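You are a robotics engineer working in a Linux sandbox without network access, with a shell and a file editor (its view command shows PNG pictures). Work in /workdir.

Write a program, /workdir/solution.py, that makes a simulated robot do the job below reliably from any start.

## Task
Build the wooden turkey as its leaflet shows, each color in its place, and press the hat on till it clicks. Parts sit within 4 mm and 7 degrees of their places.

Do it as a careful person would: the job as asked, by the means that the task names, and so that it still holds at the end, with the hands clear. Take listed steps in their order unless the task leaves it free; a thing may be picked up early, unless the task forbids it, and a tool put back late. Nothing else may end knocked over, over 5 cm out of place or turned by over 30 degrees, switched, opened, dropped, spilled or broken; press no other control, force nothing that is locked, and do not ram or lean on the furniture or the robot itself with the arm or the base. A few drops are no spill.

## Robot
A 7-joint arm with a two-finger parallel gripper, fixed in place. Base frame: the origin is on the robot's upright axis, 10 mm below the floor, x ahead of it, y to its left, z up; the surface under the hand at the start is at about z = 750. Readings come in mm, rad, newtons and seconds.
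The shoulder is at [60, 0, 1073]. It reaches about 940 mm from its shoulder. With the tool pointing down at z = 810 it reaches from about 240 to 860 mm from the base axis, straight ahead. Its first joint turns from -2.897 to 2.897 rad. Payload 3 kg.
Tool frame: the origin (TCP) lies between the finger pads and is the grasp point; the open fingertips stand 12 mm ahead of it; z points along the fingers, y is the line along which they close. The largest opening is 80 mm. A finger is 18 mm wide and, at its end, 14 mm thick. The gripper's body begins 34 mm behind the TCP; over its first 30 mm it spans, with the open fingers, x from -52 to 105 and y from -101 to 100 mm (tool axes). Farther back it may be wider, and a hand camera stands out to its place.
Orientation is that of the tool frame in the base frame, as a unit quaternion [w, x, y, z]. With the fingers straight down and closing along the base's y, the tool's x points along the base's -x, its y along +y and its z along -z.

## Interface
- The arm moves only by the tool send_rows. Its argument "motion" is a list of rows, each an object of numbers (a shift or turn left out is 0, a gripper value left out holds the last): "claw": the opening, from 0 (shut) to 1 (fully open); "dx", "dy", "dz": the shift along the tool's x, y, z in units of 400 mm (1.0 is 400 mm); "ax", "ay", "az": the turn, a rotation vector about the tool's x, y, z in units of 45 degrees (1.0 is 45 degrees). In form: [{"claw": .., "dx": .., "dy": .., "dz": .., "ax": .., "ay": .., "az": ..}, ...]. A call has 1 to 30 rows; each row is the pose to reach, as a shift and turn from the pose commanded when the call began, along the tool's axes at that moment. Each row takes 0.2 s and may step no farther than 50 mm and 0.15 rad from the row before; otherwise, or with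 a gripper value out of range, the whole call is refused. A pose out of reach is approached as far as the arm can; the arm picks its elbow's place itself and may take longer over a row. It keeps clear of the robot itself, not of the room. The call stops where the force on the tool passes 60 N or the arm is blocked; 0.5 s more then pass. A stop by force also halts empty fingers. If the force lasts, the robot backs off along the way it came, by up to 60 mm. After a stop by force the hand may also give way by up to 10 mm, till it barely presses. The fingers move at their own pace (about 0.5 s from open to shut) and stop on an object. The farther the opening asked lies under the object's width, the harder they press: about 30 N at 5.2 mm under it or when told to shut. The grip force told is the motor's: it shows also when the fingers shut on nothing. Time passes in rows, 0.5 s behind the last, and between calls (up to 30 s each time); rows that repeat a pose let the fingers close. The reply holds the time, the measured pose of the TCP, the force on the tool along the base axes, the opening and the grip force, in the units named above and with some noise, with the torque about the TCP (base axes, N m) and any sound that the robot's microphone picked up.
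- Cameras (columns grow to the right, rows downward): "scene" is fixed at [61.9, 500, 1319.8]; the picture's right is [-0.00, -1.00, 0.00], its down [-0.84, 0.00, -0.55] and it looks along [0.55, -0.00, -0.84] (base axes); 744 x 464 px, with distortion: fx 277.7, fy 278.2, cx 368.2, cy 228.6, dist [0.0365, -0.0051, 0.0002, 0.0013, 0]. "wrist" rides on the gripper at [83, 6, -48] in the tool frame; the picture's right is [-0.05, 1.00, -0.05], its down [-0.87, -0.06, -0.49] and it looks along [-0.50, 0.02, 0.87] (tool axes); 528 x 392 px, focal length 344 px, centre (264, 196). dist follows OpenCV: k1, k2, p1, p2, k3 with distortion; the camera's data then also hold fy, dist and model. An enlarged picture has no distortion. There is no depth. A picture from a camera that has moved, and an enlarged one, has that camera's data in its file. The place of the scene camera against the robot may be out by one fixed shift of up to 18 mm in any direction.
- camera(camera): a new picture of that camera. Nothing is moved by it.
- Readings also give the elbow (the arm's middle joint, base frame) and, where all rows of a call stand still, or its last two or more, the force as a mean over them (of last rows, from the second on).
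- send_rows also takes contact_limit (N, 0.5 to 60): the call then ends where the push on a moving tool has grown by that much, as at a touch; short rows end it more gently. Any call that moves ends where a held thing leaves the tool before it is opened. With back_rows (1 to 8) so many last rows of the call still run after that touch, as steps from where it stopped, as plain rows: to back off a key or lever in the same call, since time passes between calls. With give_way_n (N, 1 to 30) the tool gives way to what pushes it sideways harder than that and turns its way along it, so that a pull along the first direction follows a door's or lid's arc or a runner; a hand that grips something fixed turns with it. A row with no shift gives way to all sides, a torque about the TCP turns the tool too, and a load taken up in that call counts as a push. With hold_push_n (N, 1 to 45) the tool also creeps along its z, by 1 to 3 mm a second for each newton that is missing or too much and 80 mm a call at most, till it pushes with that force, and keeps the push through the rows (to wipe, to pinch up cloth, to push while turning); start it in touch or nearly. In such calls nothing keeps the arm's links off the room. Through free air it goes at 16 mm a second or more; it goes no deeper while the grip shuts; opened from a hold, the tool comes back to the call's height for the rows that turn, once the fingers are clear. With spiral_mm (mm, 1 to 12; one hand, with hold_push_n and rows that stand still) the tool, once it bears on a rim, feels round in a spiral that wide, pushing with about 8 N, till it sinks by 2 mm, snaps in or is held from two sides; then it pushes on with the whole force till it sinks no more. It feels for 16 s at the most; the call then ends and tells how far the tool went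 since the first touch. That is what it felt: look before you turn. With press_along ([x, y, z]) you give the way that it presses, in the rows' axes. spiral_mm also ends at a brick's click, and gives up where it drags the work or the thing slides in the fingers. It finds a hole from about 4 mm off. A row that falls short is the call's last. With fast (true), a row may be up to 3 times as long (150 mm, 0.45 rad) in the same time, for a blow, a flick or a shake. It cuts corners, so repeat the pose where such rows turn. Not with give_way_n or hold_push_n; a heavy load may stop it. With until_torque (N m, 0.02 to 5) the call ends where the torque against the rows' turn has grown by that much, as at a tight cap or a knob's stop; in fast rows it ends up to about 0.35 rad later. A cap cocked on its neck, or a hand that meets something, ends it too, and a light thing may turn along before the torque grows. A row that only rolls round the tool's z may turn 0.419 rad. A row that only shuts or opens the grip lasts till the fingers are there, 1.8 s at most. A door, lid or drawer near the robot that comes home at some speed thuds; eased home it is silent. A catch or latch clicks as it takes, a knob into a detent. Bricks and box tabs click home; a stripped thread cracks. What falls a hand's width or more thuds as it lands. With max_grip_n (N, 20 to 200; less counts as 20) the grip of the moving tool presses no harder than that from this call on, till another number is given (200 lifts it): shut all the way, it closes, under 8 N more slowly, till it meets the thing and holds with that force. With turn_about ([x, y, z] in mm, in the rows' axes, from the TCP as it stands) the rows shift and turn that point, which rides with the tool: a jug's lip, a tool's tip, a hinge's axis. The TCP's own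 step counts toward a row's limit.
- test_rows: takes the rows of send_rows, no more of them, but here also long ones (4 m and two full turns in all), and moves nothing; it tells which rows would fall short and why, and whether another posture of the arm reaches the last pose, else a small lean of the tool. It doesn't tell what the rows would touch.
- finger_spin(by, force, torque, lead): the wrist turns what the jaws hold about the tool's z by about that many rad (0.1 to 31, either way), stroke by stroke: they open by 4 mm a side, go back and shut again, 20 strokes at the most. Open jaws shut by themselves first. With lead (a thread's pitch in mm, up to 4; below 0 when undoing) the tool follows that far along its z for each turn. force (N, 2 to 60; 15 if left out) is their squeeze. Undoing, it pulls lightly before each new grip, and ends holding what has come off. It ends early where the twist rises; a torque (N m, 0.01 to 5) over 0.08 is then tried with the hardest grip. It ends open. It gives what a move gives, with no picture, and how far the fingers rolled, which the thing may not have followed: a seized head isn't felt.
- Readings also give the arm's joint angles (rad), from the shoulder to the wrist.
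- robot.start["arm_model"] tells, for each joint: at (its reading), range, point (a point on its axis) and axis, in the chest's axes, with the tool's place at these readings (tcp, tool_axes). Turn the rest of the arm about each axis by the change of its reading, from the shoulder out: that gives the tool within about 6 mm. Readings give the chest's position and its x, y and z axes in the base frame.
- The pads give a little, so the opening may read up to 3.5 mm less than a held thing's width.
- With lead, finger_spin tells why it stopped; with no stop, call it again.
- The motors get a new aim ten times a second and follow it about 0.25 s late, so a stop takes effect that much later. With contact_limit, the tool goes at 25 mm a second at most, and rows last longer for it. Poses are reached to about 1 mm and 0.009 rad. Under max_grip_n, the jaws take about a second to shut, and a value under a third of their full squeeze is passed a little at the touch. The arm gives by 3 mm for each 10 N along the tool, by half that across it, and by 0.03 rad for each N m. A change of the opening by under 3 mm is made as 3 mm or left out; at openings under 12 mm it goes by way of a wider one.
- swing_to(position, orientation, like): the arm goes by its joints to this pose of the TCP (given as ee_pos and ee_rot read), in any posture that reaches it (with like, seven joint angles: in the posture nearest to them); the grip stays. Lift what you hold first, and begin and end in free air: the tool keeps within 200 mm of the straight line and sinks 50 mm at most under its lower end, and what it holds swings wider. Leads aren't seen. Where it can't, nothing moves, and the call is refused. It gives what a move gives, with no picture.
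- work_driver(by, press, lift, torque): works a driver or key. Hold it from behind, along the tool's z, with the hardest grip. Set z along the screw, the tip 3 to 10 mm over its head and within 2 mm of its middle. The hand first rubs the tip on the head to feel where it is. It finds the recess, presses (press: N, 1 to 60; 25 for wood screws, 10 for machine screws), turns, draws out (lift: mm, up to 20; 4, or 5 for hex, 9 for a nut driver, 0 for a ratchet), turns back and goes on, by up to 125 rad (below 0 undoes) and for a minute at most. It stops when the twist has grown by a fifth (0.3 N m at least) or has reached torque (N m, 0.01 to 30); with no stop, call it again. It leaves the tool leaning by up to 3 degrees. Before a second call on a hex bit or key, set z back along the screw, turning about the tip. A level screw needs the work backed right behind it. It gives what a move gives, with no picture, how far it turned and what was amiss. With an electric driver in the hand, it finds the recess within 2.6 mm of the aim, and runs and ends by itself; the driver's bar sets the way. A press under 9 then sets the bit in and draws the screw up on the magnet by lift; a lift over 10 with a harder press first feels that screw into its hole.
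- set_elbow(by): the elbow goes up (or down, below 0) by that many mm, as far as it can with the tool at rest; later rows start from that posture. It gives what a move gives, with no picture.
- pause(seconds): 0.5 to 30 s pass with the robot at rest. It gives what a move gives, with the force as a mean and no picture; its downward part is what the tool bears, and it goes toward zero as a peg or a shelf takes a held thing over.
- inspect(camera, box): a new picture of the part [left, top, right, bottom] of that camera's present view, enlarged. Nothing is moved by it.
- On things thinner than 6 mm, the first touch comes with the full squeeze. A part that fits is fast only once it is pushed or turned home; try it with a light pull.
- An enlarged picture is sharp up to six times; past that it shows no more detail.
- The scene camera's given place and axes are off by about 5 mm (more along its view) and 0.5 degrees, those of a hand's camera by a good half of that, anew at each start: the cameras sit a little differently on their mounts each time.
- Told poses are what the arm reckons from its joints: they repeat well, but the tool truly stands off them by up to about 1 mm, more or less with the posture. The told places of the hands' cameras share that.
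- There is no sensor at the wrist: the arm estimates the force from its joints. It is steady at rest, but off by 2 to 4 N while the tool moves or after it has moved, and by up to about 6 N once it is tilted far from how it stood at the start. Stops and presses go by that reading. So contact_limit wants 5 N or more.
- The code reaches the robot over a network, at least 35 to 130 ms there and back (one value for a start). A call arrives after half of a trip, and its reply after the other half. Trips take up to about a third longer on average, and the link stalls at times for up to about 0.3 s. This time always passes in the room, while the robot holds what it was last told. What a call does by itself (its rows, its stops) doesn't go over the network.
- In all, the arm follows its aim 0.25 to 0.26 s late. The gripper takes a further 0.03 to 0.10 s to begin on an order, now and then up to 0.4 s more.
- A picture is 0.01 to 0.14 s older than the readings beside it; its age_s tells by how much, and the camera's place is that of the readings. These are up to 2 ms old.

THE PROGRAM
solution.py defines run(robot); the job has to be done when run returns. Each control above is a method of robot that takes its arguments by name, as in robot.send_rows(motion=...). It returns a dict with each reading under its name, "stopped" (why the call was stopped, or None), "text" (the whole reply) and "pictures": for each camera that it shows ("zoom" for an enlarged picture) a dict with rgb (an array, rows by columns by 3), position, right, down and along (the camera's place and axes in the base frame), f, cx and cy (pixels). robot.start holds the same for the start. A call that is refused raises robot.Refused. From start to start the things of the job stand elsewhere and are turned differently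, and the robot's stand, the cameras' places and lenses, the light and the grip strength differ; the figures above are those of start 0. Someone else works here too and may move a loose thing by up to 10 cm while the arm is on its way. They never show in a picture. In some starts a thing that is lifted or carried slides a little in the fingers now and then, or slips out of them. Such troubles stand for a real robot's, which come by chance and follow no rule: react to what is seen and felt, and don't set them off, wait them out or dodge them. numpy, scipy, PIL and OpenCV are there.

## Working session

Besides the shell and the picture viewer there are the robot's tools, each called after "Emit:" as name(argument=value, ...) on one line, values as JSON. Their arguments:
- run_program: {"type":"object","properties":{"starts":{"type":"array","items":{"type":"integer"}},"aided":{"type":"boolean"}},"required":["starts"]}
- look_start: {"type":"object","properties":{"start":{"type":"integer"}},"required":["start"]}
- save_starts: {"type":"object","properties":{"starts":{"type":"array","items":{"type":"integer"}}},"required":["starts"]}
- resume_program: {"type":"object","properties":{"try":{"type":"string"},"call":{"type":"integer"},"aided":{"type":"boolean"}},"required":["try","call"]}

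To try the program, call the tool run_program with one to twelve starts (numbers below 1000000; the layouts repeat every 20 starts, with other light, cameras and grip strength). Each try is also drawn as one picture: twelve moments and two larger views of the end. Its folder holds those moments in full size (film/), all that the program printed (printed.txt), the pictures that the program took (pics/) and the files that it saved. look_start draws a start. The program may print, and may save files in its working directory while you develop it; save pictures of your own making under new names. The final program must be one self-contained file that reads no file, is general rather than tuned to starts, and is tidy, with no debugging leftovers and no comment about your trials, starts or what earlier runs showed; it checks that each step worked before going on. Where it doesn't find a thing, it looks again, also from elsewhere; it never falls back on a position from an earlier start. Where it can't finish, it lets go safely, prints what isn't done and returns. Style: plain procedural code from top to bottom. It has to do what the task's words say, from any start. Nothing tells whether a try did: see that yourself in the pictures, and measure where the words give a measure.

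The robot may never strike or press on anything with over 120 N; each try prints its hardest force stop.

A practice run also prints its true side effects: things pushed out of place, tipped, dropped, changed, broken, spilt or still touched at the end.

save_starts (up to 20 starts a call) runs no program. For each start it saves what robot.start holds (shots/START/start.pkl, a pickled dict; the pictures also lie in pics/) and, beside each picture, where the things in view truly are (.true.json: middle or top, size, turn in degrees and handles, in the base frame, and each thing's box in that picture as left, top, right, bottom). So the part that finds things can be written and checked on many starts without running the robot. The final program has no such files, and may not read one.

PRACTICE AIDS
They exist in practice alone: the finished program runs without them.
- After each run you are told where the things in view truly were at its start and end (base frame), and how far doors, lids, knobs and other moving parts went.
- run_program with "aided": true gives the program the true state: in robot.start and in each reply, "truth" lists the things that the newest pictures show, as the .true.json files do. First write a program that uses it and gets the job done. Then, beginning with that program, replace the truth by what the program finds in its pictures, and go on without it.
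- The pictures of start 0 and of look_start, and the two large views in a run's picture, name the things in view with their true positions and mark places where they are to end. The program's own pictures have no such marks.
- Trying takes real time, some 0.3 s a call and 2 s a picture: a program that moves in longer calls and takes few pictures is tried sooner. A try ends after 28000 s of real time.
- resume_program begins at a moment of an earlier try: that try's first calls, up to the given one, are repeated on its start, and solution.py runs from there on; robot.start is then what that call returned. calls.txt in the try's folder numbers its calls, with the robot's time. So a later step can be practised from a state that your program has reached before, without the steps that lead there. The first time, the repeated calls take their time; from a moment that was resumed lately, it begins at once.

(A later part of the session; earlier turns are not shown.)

```bash
cd /workdir && cat dev/src/1_model.py dev/src/2_fit.py
```

```text
"""Builds the wooden turkey as its leaflet shows.

The kit's parts are known by shape and colour. They are found by fitting their outlines to pictures
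of the hand camera, and each grasp is chosen against a model of the hand and of what stands around.
Lengths are in mm and angles in degrees, but for the joints (rad). Poses are 4 x 4 matrices.
"""
import itertools

import cv2
import numpy as np
from scipy.spatial import ConvexHull, cKDTree
from scipy.spatial.transform import Rotation

W = {}  # all that is known about the robot and the table, filled in as the job goes on


# ---------------------------------------------------------------- geometry

def shift(x, y=None, z=None):
    pose = np.eye(4)
    pose[:3, 3] = x if y is None else (x, y, z)
    return pose


def turn(x=0.0, y=0.0, z=0.0):
    pose = np.eye(4)
    pose[:3, :3] = cv2.Rodrigues(np.radians([x, y, z]))[0]
    return pose


def inverse(pose):
    return np.linalg.inv(pose)


def apply(pose, points):
    return np.asarray(points, float) @ pose[:3, :3].T + pose[:3, 3]


def unit(vectors):
    return vectors / np.maximum(np.linalg.norm(vectors, axis=-1, keepdims=True), 1e-9)


def rotation_vector(pose):
    return Rotation.from_matrix(pose[:3, :3]).as_rotvec()


def heading(vector):
    return np.degrees(np.arctan2(vector[1], vector[0]))


def angle_between(a, b):
    return np.degrees(np.arccos(np.clip(unit(a) @ unit(b), -1, 1)))


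def lean(pose):
    return np.degrees(np.arccos(np.clip(pose[2, 2], -1, 1)))


def distance(a, b):
    return np.linalg.norm(a[:3, 3] - b[:3, 3])


# ---------------------------------------------------------------- the kit, at its nominal size

# A tone is log(red / green), log(green / blue) and log brightness, less those of the racks.
TONES = {
    "rack": (0.0, 0.0, 0.0), "white": (0.03, 0.06, 0.42), "black": (0.03, 0.02, -0.95),
    "cream": (0.08, 0.15, 0.16), "pale": (0.21, 0.29, 0.0), "walnut": (0.31, 0.29, -0.45),
    "dark": (0.30, 0.26, -0.75), "brown": (0.37, 0.36, -0.39), "orange": (0.60, 0.66, -0.28),
    "red": (0.75, 0.13, -0.63), "green": (-0.12, 0.34, -0.44), "yellow": (0.25, 0.91, -0.15),
}
RACK_TOP, HOLDER_HEIGHT, PLATE_TOP, TAB, SLOT_DEPTH = 8.0, 14.0, 21.8, 23.7, 22.0
DRUM_RADIUS, DRUM_AXIS = 68.0, 34.0
ROWS = {"large": (52.0, (-48, -24, 0, 24, 48)), "small": (25.0, (-36, -12, 12, 36)),
        "wing": (-8.1, (-58, 58)), "head": (-8.1, (0,))}
PEGS = ((-86.0, -46.0), (86.0, -46.0))
BALL, BALL_RADIUS, HAT_SEAT = 73.5, 18.0, 91.0
BLADES = {  # (half width, height) up the outline
    "large": ((7, TAB), (17.7, 60), (21.9, 80), (23, 95), (21, 107.5), (14.7, 117), (6, 125), (0, 129)),
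    "small": ((7, TAB), (15, 51.6), (17, 65.8), (16.5, 74), (12.8, 81.6), (7.7, 86.6), (0, 90.3)),
    "wing": ((7, TAB), (16.2, 45), (17.9, 54), (16.9, 60), (12.3, 65), (0, 70.5)),
}
RACK = (128.5, 162.5)  # half its size
HOLDERS = ((-87.5, 117.5), (0, 117.5), (87.5, 117.5), (-44, 12), (44, 12))  # on both racks
LAST_HOLDER = ((80, -100), (-76, -98))  # on the right rack, on the left rack
SHEET = turn(x=-30)  # the leaflet's page leans back
PAGE = shift(0, 0, 2) @ SHEET @ turn(x=90)  # x runs across the page and y up it
TOP_VIEW, TOP_VIEW_SCALE = np.array([105.2, 46.0]), 0.482  # its picture "from above"
KIT = {"large": ("red", "red", "orange", "orange", "yellow"), "small": ("green", "green", "cream", "cream"),
       "head": ("brown",), "wing": ("dark", "dark"), "hat": ("black",), "pumpkin": ("orange", "white")}


def box(xs, ys, zs):
    return np.array(list(itertools.product(xs, ys, zs)), float)


def lathe(profile, sides=28):
    a = np.linspace(0, 2 * np.pi, sides, endpoint=False)
    return np.vstack([np.c_[r * np.cos(a), r * np.sin(a), np.full(sides, z)] for r, z in profile])


def ball(centre, radius, sides=28):
    a = np.linspace(0, np.pi, sides // 2 + 1)
    return lathe(zip(radius * np.sin(a), radius * np.cos(a)), sides) + centre


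def plate_outline():
    a = np.radians(np.linspace(0, 90, 7))
    corner = np.c_[92 + 28 * np.cos(a), 47 + 28 * np.sin(a)]
    return np.vstack([corner, corner[::-1] * (-1, 1), -corner, corner[::-1] * (1, -1)])


def slot_frame(y, angle):
    """Where the end of a tab sits in the body when it is home."""
    return shift(0, y, DRUM_AXIS) @ turn(y=angle) @ shift(0, 0, DRUM_RADIUS - SLOT_DEPTH)


def solids(kind):
    """The convex pieces of a thing, as (tone, corners); "own" is the colour of the single part."""
    tab = ("pale", np.vstack([box((-7, 7), (-3, 3), (3, TAB)), box((-5.2, 5.2), (-1.2, 1.2), (0,))]))
    if kind in BLADES:
        return [("own", np.vstack([box((-w, w), (-3, 3), (z,)) for w, z in BLADES[kind]])), tab]
    if kind == "head":
        return [("own", ball((0, 0, BALL), BALL_RADIUS)), ("own", lathe(((12.1, 24.2), (9.6, 59)))), tab,
                ("pale", lathe(((3.05, 91), (3.05, 97.7), (2, 98.8)), 12)),
                ("yellow", apply(shift(0, -17, 71.5) @ turn(x=90), lathe(((5, 0), (0.5, 10.5)), 12))),
                ("red", ball((0, -14.5, 59), 4.5, 12)),
                ("white", ball((-7, -14.5, 78.5), 4.2, 12)), ("white", ball((7, -14.5, 78.5), 4.2, 12))]
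    if kind == "hat":
        return [("own", lathe(((20, 0), (20, 3)))), ("own", lathe(((12.2, 8), (10.7, 25.7)))),
                ("yellow", lathe(((12.8, 3), (12.4, 8))))]
    if kind == "pumpkin":
        return [("own", lathe(((12.3, 0), (16.6, 4.5), (19.5, 10), (19.6, 16), (17, 21.5), (12.5, 26.5)))),
                ("dark", lathe(((4, 26.5), (3, 35.7)), 12))]
    if kind == "body":
        a = np.radians(np.arange(-90, 91, 6))
        arc = zip(DRUM_RADIUS * np.sin(a), DRUM_AXIS + DRUM_RADIUS * np.cos(a))
        return [("walnut", np.vstack([box((x,), (-21.9, 64.2), (z, PLATE_TOP)) for x, z in arc])),
                (None, np.vstack([box((x,), (y,), (0, PLATE_TOP)) for x, y in plate_outline()]))]
    if kind == "peg":
        return [(None, lathe(((3.7, 0), (3.7, 11)), 16))]
    if kind == "holder":
        return [(None, box((-15, 15), (-13, 13), (0, HOLDER_HEIGHT)))]
    if kind == "leaflet":
        return [(None, apply(SHEET, box((-220, 220), (0, 3), (2, 316))))]
    return [("rack", box((-1, 1), (-1, 1), (0, 1)) * (*RACK, RACK_TOP))]


def patch_marks(corners, pose, spacing):
    """Marks round a dark patch, whose corners run anticlockwise in the xy plane of a pose."""
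    found = []
    corners = np.c_[corners, np.zeros(len(corners))]
    for a, b in zip(corners, np.roll(corners, -1, 0)):
        count = max(1, round(np.linalg.norm(b - a) / spacing))
        inward = pose[:3, :3] @ np.cross((0, 0, 1), unit(b - a))
        found += [(*apply(pose, a + (b - a) * (i + 0.5) / count), *inward, *pose[:3, 2], -9, 9)
                  for i in range(count)]
    return found


def marks(kind):
    """Points on a thing's surface where light meets dark. Each has its place, the way to the dark
    side, the surface's normal, and the range of slopes, toward the dark side, that it is seen from."""
    found = []
    if kind == "holder":
        found += patch_marks(((7.4, 3.4), (-7.4, 3.4), (-7.4, -3.4), (7.4, -3.4)),
                             shift(0, 0, HOLDER_HEIGHT), 1.5)
    if kind == "leaflet":
        first_step = ((-185, 220), (-138.3, 212.7), (-127.7, 226.7), (-129, 236.7), (-136.7, 248.3),
                      (-148.3, 255), (-160, 255), (-171.7, 248.3), (-184, 232.7))
        drum = np.array(((68, 64.2), (-68, 64.2), (-68, -21.9), (68, -21.9)))
        for patch in (first_step, TOP_VIEW + TOP_VIEW_SCALE * plate_outline(), TOP_VIEW + TOP_VIEW_SCALE * drum):
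            found += patch_marks(patch, PAGE, 6)
    if kind == "body":
        across = np.array([0.0, 1.0, 0.0])
        for y, angles in (ROWS["large"], ROWS["small"], (ROWS["head"][0], (-58, 0, 58))):
            ends = (-86, *angles, 86)
            for a, b in zip(ends, ends[1:]):
                for angle, side in itertools.product(np.linspace(a + 9.5, b - 9.5, (b - a) // 7), (-1, 1)):
                    frame = slot_frame(y, angle)
                    found.append((*apply(frame, (0, 3.35 * side, SLOT_DEPTH)), *across * side, *frame[:3, 2], -9, 9))
            for angle, side, off in itertools.product(angles, (-1, 1), (-1.4, 0, 1.4)):
                frame = slot_frame(y, angle)
                ways = (*frame[:3, 0] * -side, *frame[:3, 2])
                found.append((*apply(frame, (8.65 * side, off, SLOT_DEPTH - 0.5)), *ways, -9, -0.9))
                found.append((*apply(frame, (7.33 * side, off * 0.6, SLOT_DEPTH - 2.8)), *ways, -0.45, 9))
    return np.array(found, float).reshape(-1, 11)


def skin(corners, spacing):
    """Points all over the hull of some corners."""
    points = [corners]
    for a, b, c in corners[ConvexHull(corners).simplices]:
        n = int(max(np.linalg.norm(a - b), np.linalg.norm(b - c), np.linalg.norm(c - a)) / spacing * 1.5) + 1
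        i, j = np.triu_indices(n + 1)
        points.append(a + np.outer(j, b - a) / n + np.outer(i, c - b) / n)
    points = np.vstack(points)
    return points[np.unique(np.round(points / spacing), axis=0, return_index=True)[1]]


def faces_of(corners):
    """Planes round some corners, as rows of outward normal and offset. Round things get fewer."""
    faces = np.unique(np.round(ConvexHull(corners).equations, 4), axis=0)
    if len(faces) > 90:
        ways = np.unique(np.round(ball((0, 0, 0), 1, 16), 4), axis=0)
        faces = np.c_[ways, -(corners @ ways.T).max(0)]
    return faces


def shape(kind):
    """A kind of thing at the size that the kit has here."""
    if kind not in W["shapes"]:
        pieces = []
        for tone, corners in solids(kind):
            corners = corners[ConvexHull(corners).vertices] * W["scale"]
            pieces.append((tone, corners, faces_of(corners)))
        spots = marks(kind)
        spots[:, :3] *= W["scale"]
        corners = np.vstack([piece[1] for piece in pieces])
        middle = (corners.min(0) + corners.max(0)) / 2
        radius = np.linalg.norm(corners - middle, axis=1).max()
        cloud = np.vstack([skin(piece[1], max(3.5, radius / 26)) for piece in pieces])
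        W["shapes"][kind] = {"pieces": pieces, "marks": spots, "corners": corners, "middle": middle,
                             "radius": radius, "cloud": cloud}
    return W["shapes"][kind]


def sized(pose):
    """A nominal pose within a thing, at the kit's size."""
    return shift(pose[:3, 3] * (W["scale"] - 1)) @ pose


def new_thing(kind, colour=None, base=None, within=None):
    thing = {"kind": kind, "colour": colour, "pose": None, "base": base, "within": within, "seat": None}
    W["things"].append(thing)
    return thing


def name_of(thing):
    return " ".join(word for word in (thing["colour"], thing["kind"]) if word)


def middle_of(thing):
    return apply(thing["pose"], shape(thing["kind"])["middle"])


def corners_of(thing):
    return apply(thing["pose"], shape(thing["kind"])["corners"])


def cloud_of(thing):
    return apply(thing["pose"], shape(thing["kind"])["cloud"])


def known_things(*left_out):
    """All things whose pose is known. Those that ride on another are first brought along with it."""
    for thing in W["things"]:
        if thing["base"]:
            thing["pose"] = None if thing["base"]["pose"] is None else thing["base"]["pose"] @ thing["within"]
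    return [t for t in W["things"] if t["pose"] is not None and not any(t is other for other in left_out)]


def of_kind(*kinds):
    return [thing for thing in known_things() if thing["kind"] in kinds]


def ground(points):
    """The height of the table, or of the rack or the body's plate, under some points."""
    heights = np.full(np.shape(points)[:-1], W["table"])
    for thing in of_kind("rack", "body"):
        half, top = (RACK, RACK_TOP) if thing["kind"] == "rack" else (plate_outline().max(0), PLATE_TOP)
        inside = (np.abs(apply(inverse(thing["pose"]), points)[..., :2]) / W["scale"] < half).all(-1)
        heights = np.where(inside, W["table"] + top * W["scale"], heights)
    return heights


# ---------------------------------------------------------------- fitting things to pictures

FINGER = np.vstack([box((-9.5, 9.5), (-0.3, 15), (12.5,)), box((-11, 11), (-0.3, 27), (-40, -24))])
FINGER_FACES = faces_of(FINGER)


def picture_from(raw, fixed=False):
    """A picture with what the hand did just then. Those of the fixed camera get the hand camera's colours."""
    told = shift(raw["position"])
    told[:3, :3] = Rotation.from_matrix(np.array([raw["right"], raw["down"], raw["along"]]).T).as_matrix()
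    rgb = np.clip(np.asarray(raw["rgb"]) * (W["scene gain"] if fixed else 1), 0, 255).astype(np.uint8)
    return {"rgb": rgb, "told": told, "f": raw["f"], "centre": np.array([raw["cx"] - 0.5, raw["cy"] - 0.5]),
            "fixed": fixed, "maps": {}, "tool": W["tool"], "load": [dict(W["held"])] if W["held"] else [],
            "fingers": [W["tool"] @ turn(z=side) @ shift(0, W["opening"] / 2, 0) for side in (0, 180)]}


def eye(picture):
    return picture["told"] if picture["fixed"] else picture["told"] @ W["mount"]


def project(picture, points, camera=None):
    camera = eye(picture) if camera is None else camera
    local = (points - camera[:3, 3]) @ camera[:3, :3]
    return local[..., :2] / np.maximum(local[..., 2:], 5.0) * picture["f"] + picture["centre"]


def pixels_per_mm(picture, point):
    return picture["f"] / np.linalg.norm(point - eye(picture)[:3, 3])


def in_frame(picture, pixels, margin=3):
    size = np.array(picture["rgb"].shape[1::-1])
    return np.all((pixels >= margin) & (pixels <= size - 1 - margin), axis=-1)


def sample(image, pixels):
    grid = pixels.reshape(len(pixels), -1, 2).astype(np.float32)
    values = cv2.remap(image, grid, None, cv2.INTER_LINEAR, borderMode=cv2.BORDER_REPLICATE)
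    return values.reshape(pixels.shape[:-1] + image.shape[2:])


def tone_of(rgb):
    logs = np.log(np.asarray(rgb, np.float32) + 8)
    return np.stack([logs[..., 0] - logs[..., 1], logs[..., 1] - logs[..., 2], logs.mean(-1)], -1)


def likeness(tones, name):
    """How well measured tones agree with a named one, from 0 to 1. Shade is allowed for."""
    wanted = np.array(TONES[name])
    strength = np.hypot(*wanted[:2])
    along = unit(wanted[:2] + 1e-6)
    off = tones - (W["neutral"] + wanted).astype(np.float32)
    error = ((off[..., 0] * along[0] + off[..., 1] * along[1]) / (0.04 + 0.26 * strength)) ** 2
    error += ((off[..., 0] * along[1] - off[..., 1] * along[0]) / (0.035 + 0.11 * strength)) ** 2
    error += (off[..., 2] / (0.35 if name in ("white", "black") else 0.55)) ** 2
    return np.exp(-error / 2).astype(np.float32)


def tone_map(picture, name):
    """A picture's likeness to a tone; for "mark", its brightness."""
    if name not in picture["maps"]:
        tones = tone_of(cv2.GaussianBlur(picture["rgb"].astype(np.float32), (0, 0), 0.9))
        picture["maps"][name] = tones[..., 2] / 0.4 if name == "mark" else likeness(tones, name)
    return picture["maps"][name]


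def blockers(picture, things):
    """The convex pieces that may hide something in a picture: (tone, faces, pose, middle, radius)."""
    found = [(None, FINGER_FACES, pose, apply(pose, (0, 12, -14)), 34) for pose in picture["fingers"]]
    if picture["fixed"]:
        found += [(None, faces, picture["tool"], picture["tool"][:3, 3], 300) for _, faces in W["hand"]]
    for thing in (*things, *picture["load"]):
        model = shape(thing["kind"])
        found += [(thing["colour"] if tone == "own" else None, faces, thing["pose"], middle_of(thing),
                   model["radius"]) for tone, _, faces in model["pieces"]]
    return found


def crosses(faces, pose, start, ends, beyond):
    """Which sight lines meet a convex piece: before their ends, or anywhere where beyond is set."""
    origin = (start - pose[:3, 3]) @ pose[:3, :3]
    rate = ((ends - start) @ pose[:3, :3]) @ faces[:, :3].T
    where = -(faces[:, :3] @ origin + faces[:, 3] + 0.2) / np.where(np.abs(rate) < 1e-9, 1e-9, rate)
    enters = np.where(rate < 0, where, 0).max(1, initial=0)
    leaves = np.where(rate >= 0, where, np.inf).min(1, initial=np.inf)
    return (enters < leaves) & ((enters < 1) | beyond)


def hidden(picture, points, pieces, tones):
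    start = eye(picture)[:3, 3]
    rays = unit(points - start)
    result = np.zeros(len(points), bool)
    for tone, faces, pose, middle, radius in pieces:
        to_middle = middle - start
        near = np.flatnonzero(to_middle @ to_middle - (rays @ to_middle) ** 2 < radius ** 2)
        if len(near):
            result[near] |= crosses(faces, pose, start, points[near], tones[near] == tone)
    return result


def outline(thing, picture, count, others):
    """Points on the edges of a thing that a picture should show, their outward normals in the
    picture, and the tones on their inner sides."""
    model, pose, start = shape(thing["kind"]), thing["pose"], eye(picture)[:3, 3]
    spacing = max(2.0, 5 * model["radius"] * pixels_per_mm(picture, middle_of(thing)) / count)
    names = [thing["colour"] if piece[0] == "own" else piece[0] for piece in model["pieces"]]
    spots = model["marks"]
    place, dark, normal = apply(pose, spots[:, :3]), spots[:, 3:6] @ pose[:3, :3].T, spots[:, 6:9] @ pose[:3, :3].T
    view = unit(start - place)
    facing, slope = (view * normal).sum(1), (view * dark).sum(1)
    seen = (facing > 0.35) & (slope > spots[:, 9] * facing) & (slope < spots[:, 10] * facing)
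    along = unit(project(picture, place + np.cross(normal, dark)) - project(picture, place))
    points, normals, owners = [place[seen]], [(along[:, ::-1] * (-1, 1))[seen]], [np.full(seen.sum(), -1)]
    for index, (tone, corners, _) in enumerate(model["pieces"]):
        if tone is None:
            continue
        corners = apply(pose, corners)
        pixels = project(picture, corners)
        ring = cv2.convexHull(pixels.astype(np.float32), returnPoints=False)[:, 0]
        after = np.roll(ring, -1)
        sides = pixels[after] - pixels[ring]
        lengths = np.linalg.norm(sides, axis=1)
        ends = np.cumsum(lengths)
        at = np.arange(spacing / 2, ends[-1], spacing)[:4 * count]
        side = np.searchsorted(ends, at)
        share = ((ends[side] - at) / lengths[side])[:, None]
        points.append(corners[ring[side]] * share + corners[after[side]] * (1 - share))
        normals.append(unit(sides[side])[:, ::-1] * (1, -1))
        owners.append(np.full(len(at), index))
    points, normals, owners = np.vstack(points), np.vstack(normals), np.concatenate(owners)
    tones = np.array([str(name) for name in names] + ["mark"])[owners]
    keep = in_frame(picture, project(picture, points)) & ~hidden(picture, points, others, tones)
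    for index, (_, _, faces) in enumerate(model["pieces"]):
        rest = np.flatnonzero(keep & (owners != index) & (owners >= 0))
        keep[rest] = ~crosses(faces, pose, start, points[rest], tones[rest] == names[index])
    return points[keep], normals[keep], tones[keep]


def search(thing, pictures, poses, reach=0.0, step=2.5, probe=2.0, others=()):
    """Tries poses, each shifted over a grid: a level one, or one across the fixed camera's view.
    Returns (score, pose) for each, the best first."""
    line = np.arange(-round(reach / step), round(reach / step) + 1) * step
    shifts = box(line, line, (0,))
    if any(picture["fixed"] for picture in pictures):
        shifts = shifts @ eye(pictures[0])[:3, :3].T
    screens = [blockers(picture, others) for picture in pictures]
    results = []
    for pose in poses:
        total, count = np.zeros(len(shifts)), 0
        for picture, screen in zip(pictures, screens):
            points, normals, tones = outline(dict(thing, pose=pose), picture, 60, screen)
            trimmings = (tones != thing["colour"]).sum() if thing["colour"] else 0
            count += len(points) - 0.6 * trimmings
            for tone in set(tones):
                chosen = tones == tone
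                pixels = project(picture, points[chosen] + shifts[:, None])
                reach_out = normals[chosen] * max(1.5, probe * pixels_per_mm(picture, pose[:3, 3]))
                image = tone_map(picture, tone)
                total += np.clip(sample(image, pixels - reach_out) - sample(image, pixels + reach_out), -1, 1).sum(1)
        results.append((total.max() / (count + 10), shift(shifts[total.argmax()]) @ pose))
    return sorted(results, key=lambda result: -result[0])


def find_edges(picture, points, normals, tones, reach):
    """Looks across each outline point for the likeliest edge. Returns its pixel and a weight."""
    pixels = project(picture, points)
    half = int(np.clip(reach * pixels_per_mm(picture, points.mean(0)), 2.5, 40) * 2)
    offsets = np.arange(-half - 6, half + 7) / 2
    grid = pixels[:, None] + normals[:, None] * offsets[:, None]
    along = normals[:, None, ::-1] * (1, -1)
    image = cv2.GaussianBlur(picture["rgb"].astype(np.float32), (0, 0), 0.7)
    strip = sum(sample(image, grid + along * k) for k in (-1.5, 0, 1.5)) / 3

    def part(by):
        return strip[:, 6 + by:len(offsets) - 6 + by]

    change = (part(-2) + part(-1) - part(1) - part(2)) / np.sqrt(part(0).mean(2, keepdims=True) + 20)
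    grey = change.mean(2)
    strength = np.sqrt(grey ** 2 + 4 * change.var(2))
    inner, outer = tone_of((part(-3) + part(-5)) / 2), tone_of((part(3) + part(5)) / 2)
    belief = np.zeros_like(grey)
    for tone in set(tones):
        rows = tones == tone
        if tone == "mark":
            strength[rows] = np.maximum(grey[rows], 0)
            belief[rows] = np.clip((inner[rows] - outer[rows])[..., 2] / 0.3, 0, 2) ** 0.5
        else:
            belief[rows] = (0.1 + likeness(inner[rows], tone) ** 0.5) * (1.2 - likeness(outer[rows], tone))
    peak = (strength[:, 1:-1] >= strength[:, :-2]) & (strength[:, 1:-1] > strength[:, 2:])
    merit = (np.sqrt(strength) * belief * np.exp(-2 * (offsets[6:-6] / half) ** 2))[:, 1:-1] * peak
    rows, best = np.arange(len(points)), merit.argmax(1) + 1
    before, top, after = (strength[rows, best + k] for k in (-1, 0, 1))
    fine = np.clip((before - after) / np.minimum(2 * (before - 2 * top + after), -1e-6), -0.5, 0.5)
    weight = np.clip(top / 1.5 - 0.4, 0, 1) * np.clip(belief[rows, best] / 0.4, 0, 1) * (merit.max(1) > 0)
    return pixels + normals * (offsets[best + 6] + fine / 2)[:, None], weight


def match(thing, pictures, reach, others):
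    """For each picture: outline points, their normals, the edges found and their weights."""
    matches = []
    for picture in pictures:
        points, normals, tones = outline(thing, picture, 160, blockers(picture, others))
        if len(points) > 3:
            matches.append((picture, points, normals, *find_edges(picture, points, normals, tones, reach)))
    return matches


def misfit(matches, motion, mount):
    """How far the edges lie from the moved outline, in units of what a picture can tell."""
    errors = []
    for picture, points, normals, edges, _ in matches:
        pixels = project(picture, apply(motion, points), picture["told"] @ mount)
        errors.append(((pixels - edges) * normals).sum(1) / (0.45 + 0.2 * pixels_per_mm(picture, points[0])))
    return np.concatenate(errors)


def solve(errors_of, values, spread, weights, width):
    """Robust least squares for values that are expected to lie within spread of zero."""
    errors = errors_of(values)
    slopes = np.stack([(errors_of(values + 0.01 * e) - errors) / 0.01 for e in np.eye(len(values))], 1)
    prior, step = 1 / np.square(spread, dtype=float), np.zeros(len(values))
    for limit in width * np.array([3, 2, 1.5, 1, 1, 1]):
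        trust = weights / (1 + ((errors + slopes @ step) / limit) ** 2) ** 2 / 4
        step = -np.linalg.solve((slopes.T * trust) @ slopes + np.diag(prior),
                                (slopes.T * trust) @ errors + prior * values)
    return values + step


def nudge(values):
    return shift(values[:3]) @ turn(*values[3:6])


def refine(thing, pictures, spread, others=(), frame=None, reaches=(4, 3, 2, 1.2)):
    """Fits a thing's pose to its edges. spread tells how far it may shift along and turn about the
    axes of frame. Returns the pose and the share of the outline that the pictures bear out."""
    frame = shift(middle_of(thing)) if frame is None else frame
    within = inverse(frame) @ thing["pose"]
    values, share = np.zeros(6), 0.0
    for reach in reaches:
        pose = frame @ nudge(values) @ within
        matches = match(dict(thing, pose=pose), pictures, reach, others)
        if not matches:
            return thing["pose"], 0.0
        weights, back = np.concatenate([m[4] for m in matches]), within @ inverse(pose)

        def errors_of(v):
            return misfit(matches, frame @ nudge(v) @ back, W["mount"])

        values = solve(errors_of, values, spread, weights, 1 + reach)
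        share = weights[np.abs(errors_of(values)) < 2].sum() / (len(weights) + 5)
    return frame @ nudge(values) @ within, share


def calibrate(body, pictures):
    """Finds, from views of the body, its pose, the kit's size and how the camera sits on the hand."""
    values, first, mount, scale = np.zeros(11), body["pose"], W["mount"], W["scale"]

    def placed(v):
        return first @ shift(v[6:9]) @ turn(z=v[9])

    def growth(v):
        return np.diag([1 + v[10] / 100] * 3 + [1])

    share = 0.0
    for reach in (3, 3, 2, 1.5, 1):
        matches = []
        for picture in pictures:
            own = body["pose"]
            if reach > 2:
                own = search(body, [picture], [own @ turn(z=a) for a in (-3, 0, 3)], 14, 1.4, 1.2)[0][1]
                own = refine(dict(body, pose=own), [picture], (9, 9, 9, 1, 1, 3), reaches=(3, 2, 2))[0]
            matches += [(picture, apply(body["pose"] @ inverse(own), points), *rest)
                        for _, points, *rest in match(dict(body, pose=own), [picture], min(reach, 2), ())]
        if not matches:
            return 0.0
        weights, back = np.concatenate([m[4] for m in matches]), inverse(body["pose"] @ growth(values))

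        def errors_of(v):
            return misfit(matches, placed(v) @ growth(v) @ back, mount @ nudge(v))

        values = solve(errors_of, values, (3, 3, 6, 0.4, 0.4, 0.4, 20, 20, 20, 5, 4), weights, 15 if reach > 2 else 3)
        share = weights[np.abs(errors_of(values)) < 2.5].sum() / len(weights)
        body["pose"] = placed(values)
        W.update(mount=mount @ nudge(values), scale=scale * growth(values)[0, 0], shapes={})
    return share
```

```bash
cd /workdir && cat dev/src/3_arm.py dev/src/4_find.py
```

```text
# ---------------------------------------------------------------- the arm and the room that it needs

FINGER_PIECES = (box((-9, 9), (0, 15), (12, -6)),
                 np.vstack([box((-9, 9), (4, 15), (-6,)), box((-11, 11), (8, 26.5), (-24, -40))]))
HAND_PIECES = (np.vstack([box((-19, 19), (-101, 101), (-34,)), box((-32, 32), (-104, 104), (-100,))]),
               box((-52, 0), (-20, 20), (-40, -85)), box((-55, 55), (-95, 95), (-105, -165)),
               box((-50, 50), (-50, 50), (-100, -265)))
CAMERA_CASE = box((-22, 22), (-22, 22), (-38, 2))


def arm_at(joints):
    """The tool's pose at some joint angles, a point on each joint's axis, and these axes."""
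    arm, pose = W["arm"], W["chest"]
    points, axes = [], []
    for point, axis, angle in zip(arm["point"], arm["axis"], joints - arm["at"]):
        points.append(apply(pose, point))
        axes.append(pose[:3, :3] @ axis)
        pose = pose @ shift(point) @ turn(*np.degrees(axis * angle)) @ shift(-point)
    return pose @ arm["tool"], np.array(points), np.array(axes)


def strain(joints):
    """How awkward a posture is: twisted, stretched or near a joint's limit. Returns its slope too."""
    low, high = W["arm"]["range"].T
    twist = joints * (0, 0, 1, 0, 0.7, 0, 0)
    over = joints - np.clip(joints, low + 0.35, high - 0.35)
    return twist @ joints + 20 * over @ over, twist + 3 * over


def posture_for(target, joints=None):
    """Joint angles that reach a pose, starting from the given ones, or None."""
    if joints is None:
        bearing = np.radians(heading(apply(target, (0, 0, -200))))
        level = target[:2, 0] + target[:2, 2] * target[2, 0] / max(1 - target[2, 2], 0.1)
        roll = (bearing - np.radians(heading(-level)) + 3.93) % (2 * np.pi) - 3.93
        joints = np.array([bearing, 0.2, 0, 2.0, 0, 0.95, roll])
    low, high = W["arm"]["range"].T
    for count in range(40):
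        tool, points, axes = arm_at(joints)
        error = np.r_[(target[:3, 3] - tool[:3, 3]) / 400, rotation_vector(target[:3, :3] @ tool[:3, :3].T)]
        if count > 7 and np.linalg.norm(error) < 0.002:
            return joints
        slopes = np.c_[np.cross(axes, tool[:3, 3] - points) / 400, axes].T
        ease = -0.25 * 0.9 ** count * strain(joints)[1]
        willing = slopes * np.where((joints > low) & (joints < high), 1, 0.05)
        step = ease + willing.T @ np.linalg.solve(slopes @ willing.T + 0.002 * np.eye(6), error - slopes @ ease)
        joints = np.clip(joints + step / max(1, np.abs(step).max() / 0.5), low, high)
    return None


def surroundings(*left_out):
    """Points on all that stands on the table. The tail feathers wobble, so a finger may brush them."""
    clouds = [W["clutter"]]
    for thing in known_things(*left_out):
        if thing["kind"] == "large" and thing["base"]:
            clouds.append(apply(thing["pose"], shape("large")["cloud"] * (0.78, 0, 1)))
        elif thing["kind"] != "rack":
            clouds.append(cloud_of(thing))
    return cKDTree(np.vstack(clouds))


def gap_to(pieces, points):
    return min((points @ faces[:, :3].T + faces[:, 3]).max(1).min(initial=40) for _, faces in pieces)


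def hand_room(tool, opening, around):
    """The least gap between the hand and what is around. That of the fingers, which is surer, counts more."""
    local = apply(inverse(tool), around.data)
    local = local[(local[:, 2] < 50) & (np.abs(local[:, 1]) < 145) & (np.abs(local[:, 0] - 28) < 125)]
    beside = np.c_[local[:, 0], np.abs(local[:, 1]) - opening / 2, local[:, 2]]
    corners = apply(tool, np.vstack([piece[0] for piece in W["hand"]]))
    to_fence = -(corners[:, :2] @ W["fence"][:, :2].T + W["fence"][:, 2]).max()
    to_ground = min(corners[:, 2].min() - RACK_TOP, tool[2, 3]) - W["table"]
    fingers = gap_to(W["finger"], beside[np.abs(local[:, 0]) < 50])
    return min(gap_to(W["hand"], local), to_ground, to_fence, 2.5 * fingers, fingers + 6)


def arm_room(joints, around):
    _, points, axes = arm_at(joints)
    centres = np.vstack([np.linspace(points[3], points[4], 5), points[5] + np.outer((-70, 70), axes[5])])
    return min(around.query(centres, distance_upper_bound=110)[0].min(), centres[:, 2].min() - W["table"]) - 65


# ---------------------------------------------------------------- moving and looking

def note(reply, target=None):
    """Takes down a reply's readings. Tells whether the tool got to where it was sent."""
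    tool = shift(reply["ee_pos"])
    tool[:3, :3] = Rotation.from_quat(np.roll(reply["ee_rot"], -1)).as_matrix()
    target = W.get("aim", tool) if target is None else target
    arrived = (not reply["stopped"] and distance(tool, target) < 4
               and np.linalg.norm(rotation_vector(inverse(tool) @ target)) < 0.04)
    gave_up = reply["stopped"] or "out of reach" in reply["text"]
    W.update(tool=tool, aim=tool if gave_up else target, joints=np.array(reply["joint angles"]), reply=reply,
             opening=reply["gripper_width"], force=np.array(reply["wrist_force"]))
    W["clicked"] |= any(word in str(reply.get("heard")) for word in ("snap", "click"))
    part = W["held"]
    if part and W["opening"] < 1.5:
        part["pose"] = W["held"] = None
        raise RuntimeError(f"the {name_of(part)} slipped out of the fingers")
    if part:
        part["pose"] = tool @ W["in hand"]
    return arrived


def try_move(robot, target, step=40, **options):
    """Goes straight to a pose. Tells whether the tool got there."""
    way = inverse(W["aim"]) @ target
    path, spin = way[:3, 3], rotation_vector(way)
    count = min(30, int(max(np.linalg.norm(path) / step, np.linalg.norm(spin) / 0.14)) + 1)
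    change = np.r_[path / 400, spin / (np.pi / 4)]
    rows = [dict(zip(("dx", "dy", "dz", "ax", "ay", "az"), (change * (i + 1) / count).tolist()))
            for i in range(count)]
    return note(robot.send_rows(motion=rows, **options), target)


def move(robot, target, step=40, **options):
    if not try_move(robot, target, step, **options):
        raise RuntimeError(f"a move fell short ({W['reply']['stopped']})")


def set_grip(robot, opening):
    note(robot.send_rows(motion=[{"claw": float(min(opening / 80, 1))}] * 2, max_grip_n=70))


def raised(pose, height):
    """A pose lifted to a height; at the edge of the arm's reach it is drawn in as well."""
    rise = max(0.0, height - pose[2, 3])
    wrist = apply(pose, (0, 0, -200))[:2]
    inward = np.clip((np.linalg.norm(wrist) - 680) / 250, 0, 0.4) * rise
    return shift(*-unit(wrist) * inward, rise) @ pose


def swing_is_free(first, last, around):
    for joints in np.linspace(first, last, int(np.abs(last - first).max() / 0.05) + 2):
        tool = arm_at(joints)[0]
        room = min(hand_room(tool, W["opening"], around), arm_room(joints, around))
        if W["held"]:
            load = cloud_of(dict(W["held"], pose=tool @ W["in hand"]))
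            room = min(room, around.query(load[::3], distance_upper_bound=30)[0].min(), load[:, 2].min() - W["table"])
        if room < 22:
            return False
    return True


def swing(robot, goal, joints):
    """Goes to a pose by the joints, or by rows along the same way where the arm declines that."""
    try:
        reply = robot.swing_to(position=goal[:3, 3].tolist(), like=joints.tolist(),
                               orientation=np.roll(Rotation.from_matrix(goal[:3, :3]).as_quat(), 1).tolist())
    except robot.Refused:
        for between in np.linspace(W["joints"], joints, int(np.abs(joints - W["joints"]).max() / 0.3) + 2)[1:-1]:
            try_move(robot, arm_at(between)[0])
        return move(robot, goal)
    if not note(reply, goal):
        raise RuntimeError(f"a swing fell short ({reply['stopped']})")


def travel(robot, goal, joints=None):
    """Goes to a pose over everything in between, and no higher than that takes."""
    joints = posture_for(goal, joints)
    if joints is None:
        raise RuntimeError("a pose is out of reach")
    around = surroundings(W["held"])
    for height in np.arange(min(W["aim"][2, 3], goal[2, 3]), W["table"] + 560, 25):
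        up, over = raised(W["aim"], height), raised(goal, height)
        first, last = posture_for(up, W["joints"]), posture_for(over, joints)
        if height <= W["aim"][2, 3]:
            first = W["joints"]
        if first is None or last is None or not swing_is_free(first, last, around):
            continue
        if distance(up, W["aim"]) > 1:
            move(robot, up)
        swing(robot, over, last)
        if distance(over, goal) > 1:
            move(robot, goal, 30)
        return
    raise RuntimeError("there is no free way to a pose")


def look(robot, points=None, camera="wrist"):
    """A picture taken at rest, enlarged so that it just holds some points."""
    note(robot.pause(seconds=0.5))
    lens = W["lenses"][camera]
    size = np.array(lens["rgb"].shape[1::-1])
    centre = half = size / 2
    if points is not None:
        pose = eye(lens) if lens["fixed"] else W["tool"] @ W["camera"] @ W["mount"]
        pixels = np.clip(project(lens, points, pose), 0, size)
        half = size * np.clip(0.56 * (np.ptp(pixels, axis=0) / size).max(), 0.1, 0.5)
        centre = np.clip((pixels.min(0) + pixels.max(0)) / 2, half, size - half)
    reply = robot.inspect(camera=camera, box=np.round(np.r_[centre - half, centre + half]).astype(int).tolist())
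    return picture_from(reply["pictures"]["zoom"], lens["fixed"])


def view_pose(target, bearing, slant, away):
    """The tool's pose from which the camera sees a point, looking along a bearing, slanted from straight down."""
    along = W["camera"][:3, 2]
    pose = turn(z=bearing) @ turn(y=180 + np.degrees(np.arctan2(-along[0], along[2])) - slant)
    return shift(target - apply(pose @ W["camera"], (0, 0, away))) @ pose


def look_from(robot, views, points=None):
    """Pictures from some poses. The camera rolls or draws back where it must; failing that, a view is left out."""
    pictures = []
    for pose in views:
        around = surroundings(W["held"])
        for back, roll in itertools.product(range(0, 200, 25), (0, -35, 35)):
            view = pose @ W["camera"] @ turn(z=roll) @ shift(0, 0, -back) @ inverse(W["camera"])
            joints = posture_for(view) if hand_room(view, W["opening"], around) > 30 else None
            if joints is not None and strain(joints)[0] < 2.5 and swing_is_free(joints, joints, around):
                travel(robot, view, joints)
                pictures.append(look(robot, points))
                break
    return pictures


# ---------------------------------------------------------------- finding things

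KEYS = {  # a point well inside the main colour of each kind
    "large": (0, 0, 85), "small": (0, 0, 62), "wing": (0, 0, 50), "head": (0, 0, 60), "hat": (0, 0, 12),
    "pumpkin": (0, 0, 14), "body": (0, 21, 70), "rack": (0, 0, RACK_TOP),
    "leaflet": apply(SHEET, (TOP_VIEW[0], 0, TOP_VIEW[1] + 12)),
}
GRID = np.dstack([*np.meshgrid(np.arange(-500, 1050, 4.0), np.arange(-1050, 1050, 4.0)), np.zeros((525, 388))])


def key_of(thing):
    return apply(thing["pose"], np.multiply(KEYS[thing["kind"]], W["scale"]))


def ways_to_rest(kind):
    """The ways in which a kind of thing stands or lies, the likeliest first: for each, its turns."""
    def spun(tip, span, step, rolls=(0,)):
        return [turn(z=a) @ turn(x=tip) @ turn(z=roll) for a in range(0, span, step) for roll in rolls]

    if kind in BLADES:
        return [spun(0, 180, 15), spun(90, 360, 10)]
    return {"head": [spun(83, 360, 12, (-60, 60))], "body": [spun(0, 360, 6)], "rack": [spun(0, 180, 3)],
            "hat": [spun(0, 1, 1), spun(112, 360, 15), spun(180, 1, 1)], "leaflet": [spun(0, 360, 5)],
            "pumpkin": [spun(0, 1, 1), spun(90, 360, 15), spun(135, 360, 20)]}[kind]


def resting(kind, turned, spot):
    """The pose in which a turned thing rests on the ground with its key point over a spot."""
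    key = key_of({"kind": kind, "pose": turned})
    floor = ground(spot) if kind in KIT else W["table"]
    return shift(*(spot - key)[:2], floor - apply(turned, shape(kind)["corners"])[:, 2].min()) @ turned


def in_sight(picture, points, covers=()):
    """Which points lie in a picture, and clear of the fingers and of the main pieces of some things."""
    clear = np.ones(picture["rgb"].shape[:2], np.float32)
    solid = [apply(pose, FINGER) for pose in picture["fingers"]]
    for corners in solid + [apply(thing["pose"], shape(thing["kind"])["pieces"][0][1]) for thing in covers]:
        cv2.fillConvexPoly(clear, cv2.convexHull(project(picture, corners).astype(np.int32)), 0)
    pixels = project(picture, points)
    return in_frame(picture, pixels) & (sample(clear, pixels) > 0.99)


def likely_spots(pictures, tone, height, size, count):
    """Where the pictures agree on a patch of a tone, about that large and that high over the table."""
    points = GRID + (0, 0, W["table"] + height)
    total, views = 0, 1
    for picture in pictures:
        seen = in_sight(picture, points, of_kind("leaflet", "body"))
        total, views = total + seen * sample(tone_map(picture, tone), project(picture, points)), views + seen
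    votes = (total / views).astype(np.float32)
    votes = cv2.GaussianBlur(votes, (0, 0), size / 16) - 0.8 * cv2.GaussianBlur(votes, (0, 0), size / 4)
    peaks = (votes == cv2.dilate(votes, np.ones((11, 11)))) & (votes > 0.04)
    return points[peaks][np.argsort(-votes[peaks])[:count]]


def best_views(pictures, spot, count=5):
    seeing = [picture for picture in pictures if in_sight(picture, spot[None])[0]]
    return sorted(seeing, key=lambda picture: -pixels_per_mm(picture, spot))[:count]


def neighbours(thing, pose):
    """What may hide a thing that has some pose, with what rides on it."""
    spot, before = middle_of(dict(thing, pose=pose)), thing["pose"]
    thing["pose"] = pose
    found = [dict(other) for other in known_things(thing, W["held"]) if other["kind"] not in ("rack", "leaflet")
             and np.linalg.norm(middle_of(other) - spot) < 130 + shape(other["kind"])["radius"]]
    thing["pose"] = before
    known_things()
    return found


def settle(thing, pose, pictures):
    """Fits a thing from a rough pose. Returns how well the pictures bear it out, and the pose."""
    others, spread = neighbours(thing, pose), (6, 6, W["table doubt"], 0.1, 0.1, 4)
    if thing["kind"] in KIT:
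        spread = (4, 4, 2, 2, 2, 8) if lean(pose) < 10 else (4, 4, 4, 8, 8, 8)
    pose, share = refine(dict(thing, pose=pose), pictures, spread, others, reaches=(6, 4, 3, 2))
    contrast = search(thing, pictures, [pose], others=others)[0][0]
    return np.sqrt(share * max(contrast, 0)), pose


def sightings(thing, pictures, turns):
    """Where a thing may rest in one of some turns: (merit, pose), the best first."""
    kind = thing["kind"]
    tone = thing["colour"] or ("rack" if kind == "rack" else "walnut")
    size = {"rack": 260, "body": 100, "leaflet": 50}.get(kind, 1.3 * shape(kind)["radius"] if lean(turns[0]) else 26)
    height = key_of(dict(thing, pose=resting(kind, turns[0], np.zeros(3))))[2] - W["table"] + 5
    count, reach = (9, 9 + size / 7) if kind in KIT else (4, 15 + size / 3)
    found = []
    for spot in likely_spots(pictures, tone, height, size, count):
        poses = [resting(kind, turned, spot) for turned in turns]
        views, others = best_views(pictures, spot), neighbours(thing, poses[0]) if kind != "body" else ()
        rough = search(thing, views[:3], poses, reach, 2.2 + reach / 20, 2.5 + size / 60)[:5]
        rough = search(thing, views, [pose for _, pose in rough], 6, 2, 2.5, others)[:2]
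        if rough[0][0] > 0.06:
            found.append(max((settle(thing, pose, views) for _, pose in rough), key=lambda fit: fit[0]))
    return sorted(found, key=lambda fit: -fit[0])


def is_taken(thing, pose):
    """Whether something else is known to be where a thing would be."""
    key, cloud = key_of(dict(thing, pose=pose)), cloud_of(dict(thing, pose=pose))
    for other in known_things(thing):
        pieces = [piece[1:] for piece in shape(other["kind"])["pieces"]][:1 if other["kind"] == "body" else None]
        if other["kind"] in (*KIT, "leaflet", "body", thing["kind"]):
            if gap_to(pieces, apply(inverse(other["pose"]), key)[None]) < 2:
                return True
        if other["kind"] in KIT and thing["kind"] in KIT:
            if np.mean(cKDTree(cloud_of(other)).query(cloud, distance_upper_bound=5)[0] < 5) > 0.35:
                return True
    return False


def find(thing, pictures):
    """Looks for a thing all over some pictures, and notes its pose, or None."""
    best, thing["pose"], thing["base"] = (0.3, None), None, None
    for turns, weight in zip(ways_to_rest(thing["kind"]), (1, 0.9, 0.8)):
        fits = [(merit * weight, pose) for merit, pose in sightings(thing, pictures, turns)]
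        best = max([best] + [fit for fit in fits if not is_taken(thing, fit[1])], key=lambda fit: fit[0])
        if best[0] > 0.6:
            break
    thing["merit"], thing["pose"] = best
    return thing["pose"] is not None


def learn_tones(pictures):
    """Finds what neutral grey and the table look like in this light."""
    tones = np.vstack([tone_of(cv2.resize(p["rgb"][:290], None, fx=0.2, fy=0.2, interpolation=cv2.INTER_AREA))
                       .reshape(-1, 3) for p in pictures])
    warmth = tones[:, 0] + tones[:, 1]
    low, high = np.percentile(warmth, (2, 12))
    W["neutral"] = np.median(tones[(warmth >= low) & (warmth <= high)], axis=0)
    W["table tone"] = np.median(tones, axis=0)
    W["neutral"][2] = W["table tone"][2] - 0.2
    if of_kind("rack"):
        W["neutral"] = tone_of(colour_at(pictures, rack_points(np.linspace(-0.9, 0.9, 9), RACK_TOP)))
        W["table tone"] = tone_of(colour_at(pictures, rack_points((-1.12, 1.12), 0)))
    for picture in pictures:
        picture["maps"].clear()


def rack_points(across, height):
    points = box(across, np.linspace(-0.9, 0.9, 9), (1,)) * (*RACK, height) * W["scale"]
    return np.vstack([apply(rack["pose"], points) for rack in of_kind("rack")])


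def colour_at(pictures, points):
    colours = [sample(cv2.blur(p["rgb"], (3, 3)), project(p, points))[in_sight(p, points)] for p in pictures]
    return np.median(np.vstack(colours), axis=0)


def find_clutter(pictures):
    """Fences the hand into the area that is seen to be open, since walls may stand beyond it, and
    takes every wide patch of the table that is neither bare nor known for an obstacle."""
    bearings, ranges = np.meshgrid(np.radians(np.arange(-150, 150, 0.5)), np.arange(300, 1100, 6.0))
    points = np.dstack([ranges * np.cos(bearings), ranges * np.sin(bearings), np.full(ranges.shape, W["table"])])
    bare = views = 0
    for picture in pictures:
        tones = tone_of(sample(cv2.blur(picture["rgb"], (5, 5)), project(picture, points)))
        seen = in_sight(picture, points, of_kind("leaflet", "body", *KIT))
        bare = bare + seen * (np.linalg.norm((tones - W["table tone"])[..., :2], axis=-1) < 0.065)
        views = views + seen
    free = (bare > 0.3 * views) | (ground(points) > W["table"])
    known = cKDTree(np.vstack([cloud_of(thing)[:, :2] for thing in known_things()]))
    free |= known.query(points[..., :2], distance_upper_bound=9)[0] < 9
    free = cv2.morphologyEx(free.astype(np.uint8), cv2.MORPH_OPEN, np.ones((3, 3)))
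    _, labels, sizes, _ = cv2.connectedComponentsWithStats(free)
    table = points[labels == 1 + sizes[1:, cv2.CC_STAT_AREA].argmax()]
    W["fence"] = ConvexHull(np.vstack([table, lathe(((480, 0),))])[:, :2]).equations
    blocked = (free == 0) & (np.cumsum(free, axis=0) > 8)
    blocked = cv2.morphologyEx(blocked.astype(np.uint8), cv2.MORPH_OPEN, np.ones((7, 7)))
    rim = blocked > cv2.erode(blocked, np.ones((3, 3)))
    top = points[::2, ::2][blocked[::2, ::2] > 0] + (0, 0, 100)
    W["clutter"] = np.vstack([top] + [points[rim] + (0, 0, z) for z in range(10, 101, 10)])


def ring(bearings, radius, slant, away, height=0):
    return [view_pose(apply(turn(z=a), (radius, 0, W["table"] + height)), a, slant, away) for a in bearings]


def survey(robot, offset=0):
    """Pictures of the whole work area, from a near arc and a far one."""
    middle = heading(W["body bearing"]) + offset
    return look_from(robot, ring(middle + np.arange(-48, 49, 16), 560, 30, 450)
                     + ring(middle - np.arange(-45, 46, 15), 730, 22, 420))


def find_body_and_leaflet(robot):
    pictures, first = [], heading(W["tool"][:3, 3])
    for bearings in ((-25, 0, 25), (40, 12, -12, -40), (-60, 60)):
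        pictures += look_from(robot, ring(first + np.array(bearings), 600, 36, 480))
        learn_tones(pictures)
        if find(W["body"], pictures):
            W["body bearing"] = W["body"]["pose"][:3, 3]
            behind = np.linalg.norm(W["body bearing"][:2]) + 190
            pictures += look_from(robot, ring(heading(W["body bearing"]) + np.array((12, -12)), behind, 48, 470, 90))
            if find(W["leaflet"], pictures) and find(W["body"], pictures):
                return pictures
    raise RuntimeError("the turkey's body and the leaflet were not both found")


def measure_body(robot):
    """Looks at the body from all round, to learn its pose, the kit's size and the camera's seat."""
    body = W["body"]
    centre, bearing = key_of(body), heading(W["body bearing"])
    views = [view_pose(centre + apply(turn(z=bearing), (0, aside, 0)), bearing + swing, slant, away)
             for swing, slant, away, aside in ((-80, 35, 260, 0), (0, 38, 380, 150), (0, 25, 450, 0),
                                               (0, 25, 190, 0), (0, 38, 380, -150), (80, 35, 260, 0), (170, 20, 230, 0))]
    pictures = look_from(robot, views, ball(centre, 68, 12))
    rough, trials = (body["pose"], W["mount"], W["scale"]), []
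    for half_turn in (0, 180):
        body["pose"] = shift(centre) @ turn(z=half_turn) @ shift(-centre) @ rough[0]
        W.update(mount=rough[1], scale=rough[2], shapes={})
        trials.append((calibrate(body, pictures), body["pose"], W["mount"], W["scale"]))
    share, body["pose"], mount, scale = max(trials, key=lambda trial: trial[0])
    W.update({"mount": mount, "scale": scale, "shapes": {}, "table": body["pose"][2, 3], "table doubt": 0.3})
    if share < 0.6:
        raise RuntimeError("what was taken for the body doesn't fit its shape")
    for peg, (x, y) in zip(W["pegs"], PEGS):
        peg.update(base=body, within=sized(shift(x, y, PLATE_TOP)))


def find_racks(pictures):
    W["things"] = [thing for thing in W["things"] if thing["kind"] not in ("rack", "holder")]
    for _ in LAST_HOLDER:
        find(new_thing("rack"), pictures)
    for rack in of_kind("rack"):
        place = rack["pose"][:3, 3]
        if rack["pose"][:2, 1] @ place[:2] < 0:
            rack["pose"] = rack["pose"] @ turn(z=180)
        on_left = np.cross(W["body bearing"], place)[2] > 0
        for x, y in (*HOLDERS, LAST_HOLDER[int(on_left)]):
            new_thing("holder", None, rack, sized(shift(x, y, RACK_TOP)))
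    learn_tones(pictures)


def read_leaflet(robot):
    """The colours of the feathers and pumpkins, from left to right, as the view from above shows them."""
    spots = {"large": [((x - 2, 70.3), (x, 70.3), (x + 2, 70.3)) for x in (53.3, 78.3, 103.3, 126.7, 151.7)],
             "small": [((x - 2, 57.3), (x, 57.3), (x + 2, 57.3)) for x in (73.3, 95, 113.3, 136.7)],
             "pumpkin": [((x - 5, 23.5), (x, 18.5), (x + 5, 23.5)) for x in (63.7, 146.3)]}
    leaflet, readings = W["leaflet"], []
    for aside, slant in ((-15, 32), (15, 32), (0, 42), (-30, 25), (30, 25)):
        panel = apply(leaflet["pose"] @ sized(PAGE), (box((-62, 62), (-40, 40), (0,)) + (*TOP_VIEW, 0)) * W["scale"])
        view = view_pose(panel.mean(0), heading(leaflet["pose"][:, 1]) + aside, slant, 340)
        for picture in look_from(robot, [view], panel):
            pose = search(leaflet, [picture], [leaflet["pose"]], 10, 1.5, 1.5)[0][1]
            pose, share = refine(dict(leaflet, pose=pose), [picture], (4, 4, 2, 0.5, 0.5, 3), frame=shift(panel.mean(0)))
            reading = {}
            for kind, places in spots.items():
                tones = [tone_of(colour_at([picture], apply(pose @ sized(PAGE), np.c_[place, np.zeros(3)] * W["scale"])))
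                         - W["neutral"] for place in places]
                reading[kind] = min(itertools.permutations(KIT[kind]), key=lambda order: sum(
                    np.linalg.norm((tone - TONES[name])[:2]) ** 2 for tone, name in zip(tones, order)))
            if share > 0.5:
                if reading in readings:
                    return reading
                readings.append(reading)
    raise RuntimeError("the leaflet could not be read")


def wake(robot):
    """Takes down what the robot tells of itself at the start."""
    start = robot.start
    W.clear()
    W.update({"things": [], "shapes": {}, "scale": 0.96, "mount": np.eye(4), "table": 745.0, "table doubt": 8,
              "clutter": np.zeros((1, 3)), "fence": np.array([[0, 0, -99]]), "held": None, "retreat": None,
              "clicked": False, "unsure": False, "misses": 0, "scene gain": np.ones(3)})
    note(start)
    W["chest"] = shift(start["chest position"])
    W["chest"][:3, :3] = np.transpose(start["chest axes"])
    W["arm"] = {key: np.array(start["arm_model"][key], float) for key in ("at", "range", "point", "axis")}
    W["arm"].update(tool=inverse(W["chest"]) @ W["tool"], range=W["arm"]["range"] + (0.14, -0.14))
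    W["arm"]["range"][2], W["arm"]["range"][3, 0] = (-1.1, 1.1), 0.62  # the elbow stays up and a little bent
    W["lenses"] = {name: picture_from(start["pictures"][name], name == "scene") for name in ("wrist", "scene")}
    W["camera"] = inverse(W["tool"]) @ W["lenses"]["wrist"]["told"]
    camera = np.vstack([apply(W["camera"], CAMERA_CASE), box((30,), (-8, 8), (-80, -100))])
    W["hand"] = [(corners, faces_of(corners)) for corners in (*HAND_PIECES, camera)]
    W["finger"] = [(corners, faces_of(corners)) for corners in FINGER_PIECES]
    W["body"], W["leaflet"] = new_thing("body"), new_thing("leaflet")
    W["pegs"] = [new_thing("peg") for _ in PEGS]
    W["parts"] = [new_thing(kind, colour) for kind, colours in KIT.items() for colour in colours]


def take_stock(robot):
    """Finds the body, the leaflet, the racks and the parts. Returns what the leaflet asks for."""
    first_pictures = find_body_and_leaflet(robot)
    measure_body(robot)
    pictures = survey(robot)
    find_racks(pictures)
    if not find(W["leaflet"], first_pictures):
        raise RuntimeError("the leaflet was not found")
    for part in W["parts"]:
        find(part, pictures)
    find_clutter(pictures)
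    grey, W["scene gain"] = rack_points(np.linspace(-0.8, 0.8, 9), RACK_TOP), np.ones(3)
    W["scene gain"] = colour_at(pictures, grey) / colour_at([look(robot, camera="scene")], grey)
    return read_leaflet(robot)
```

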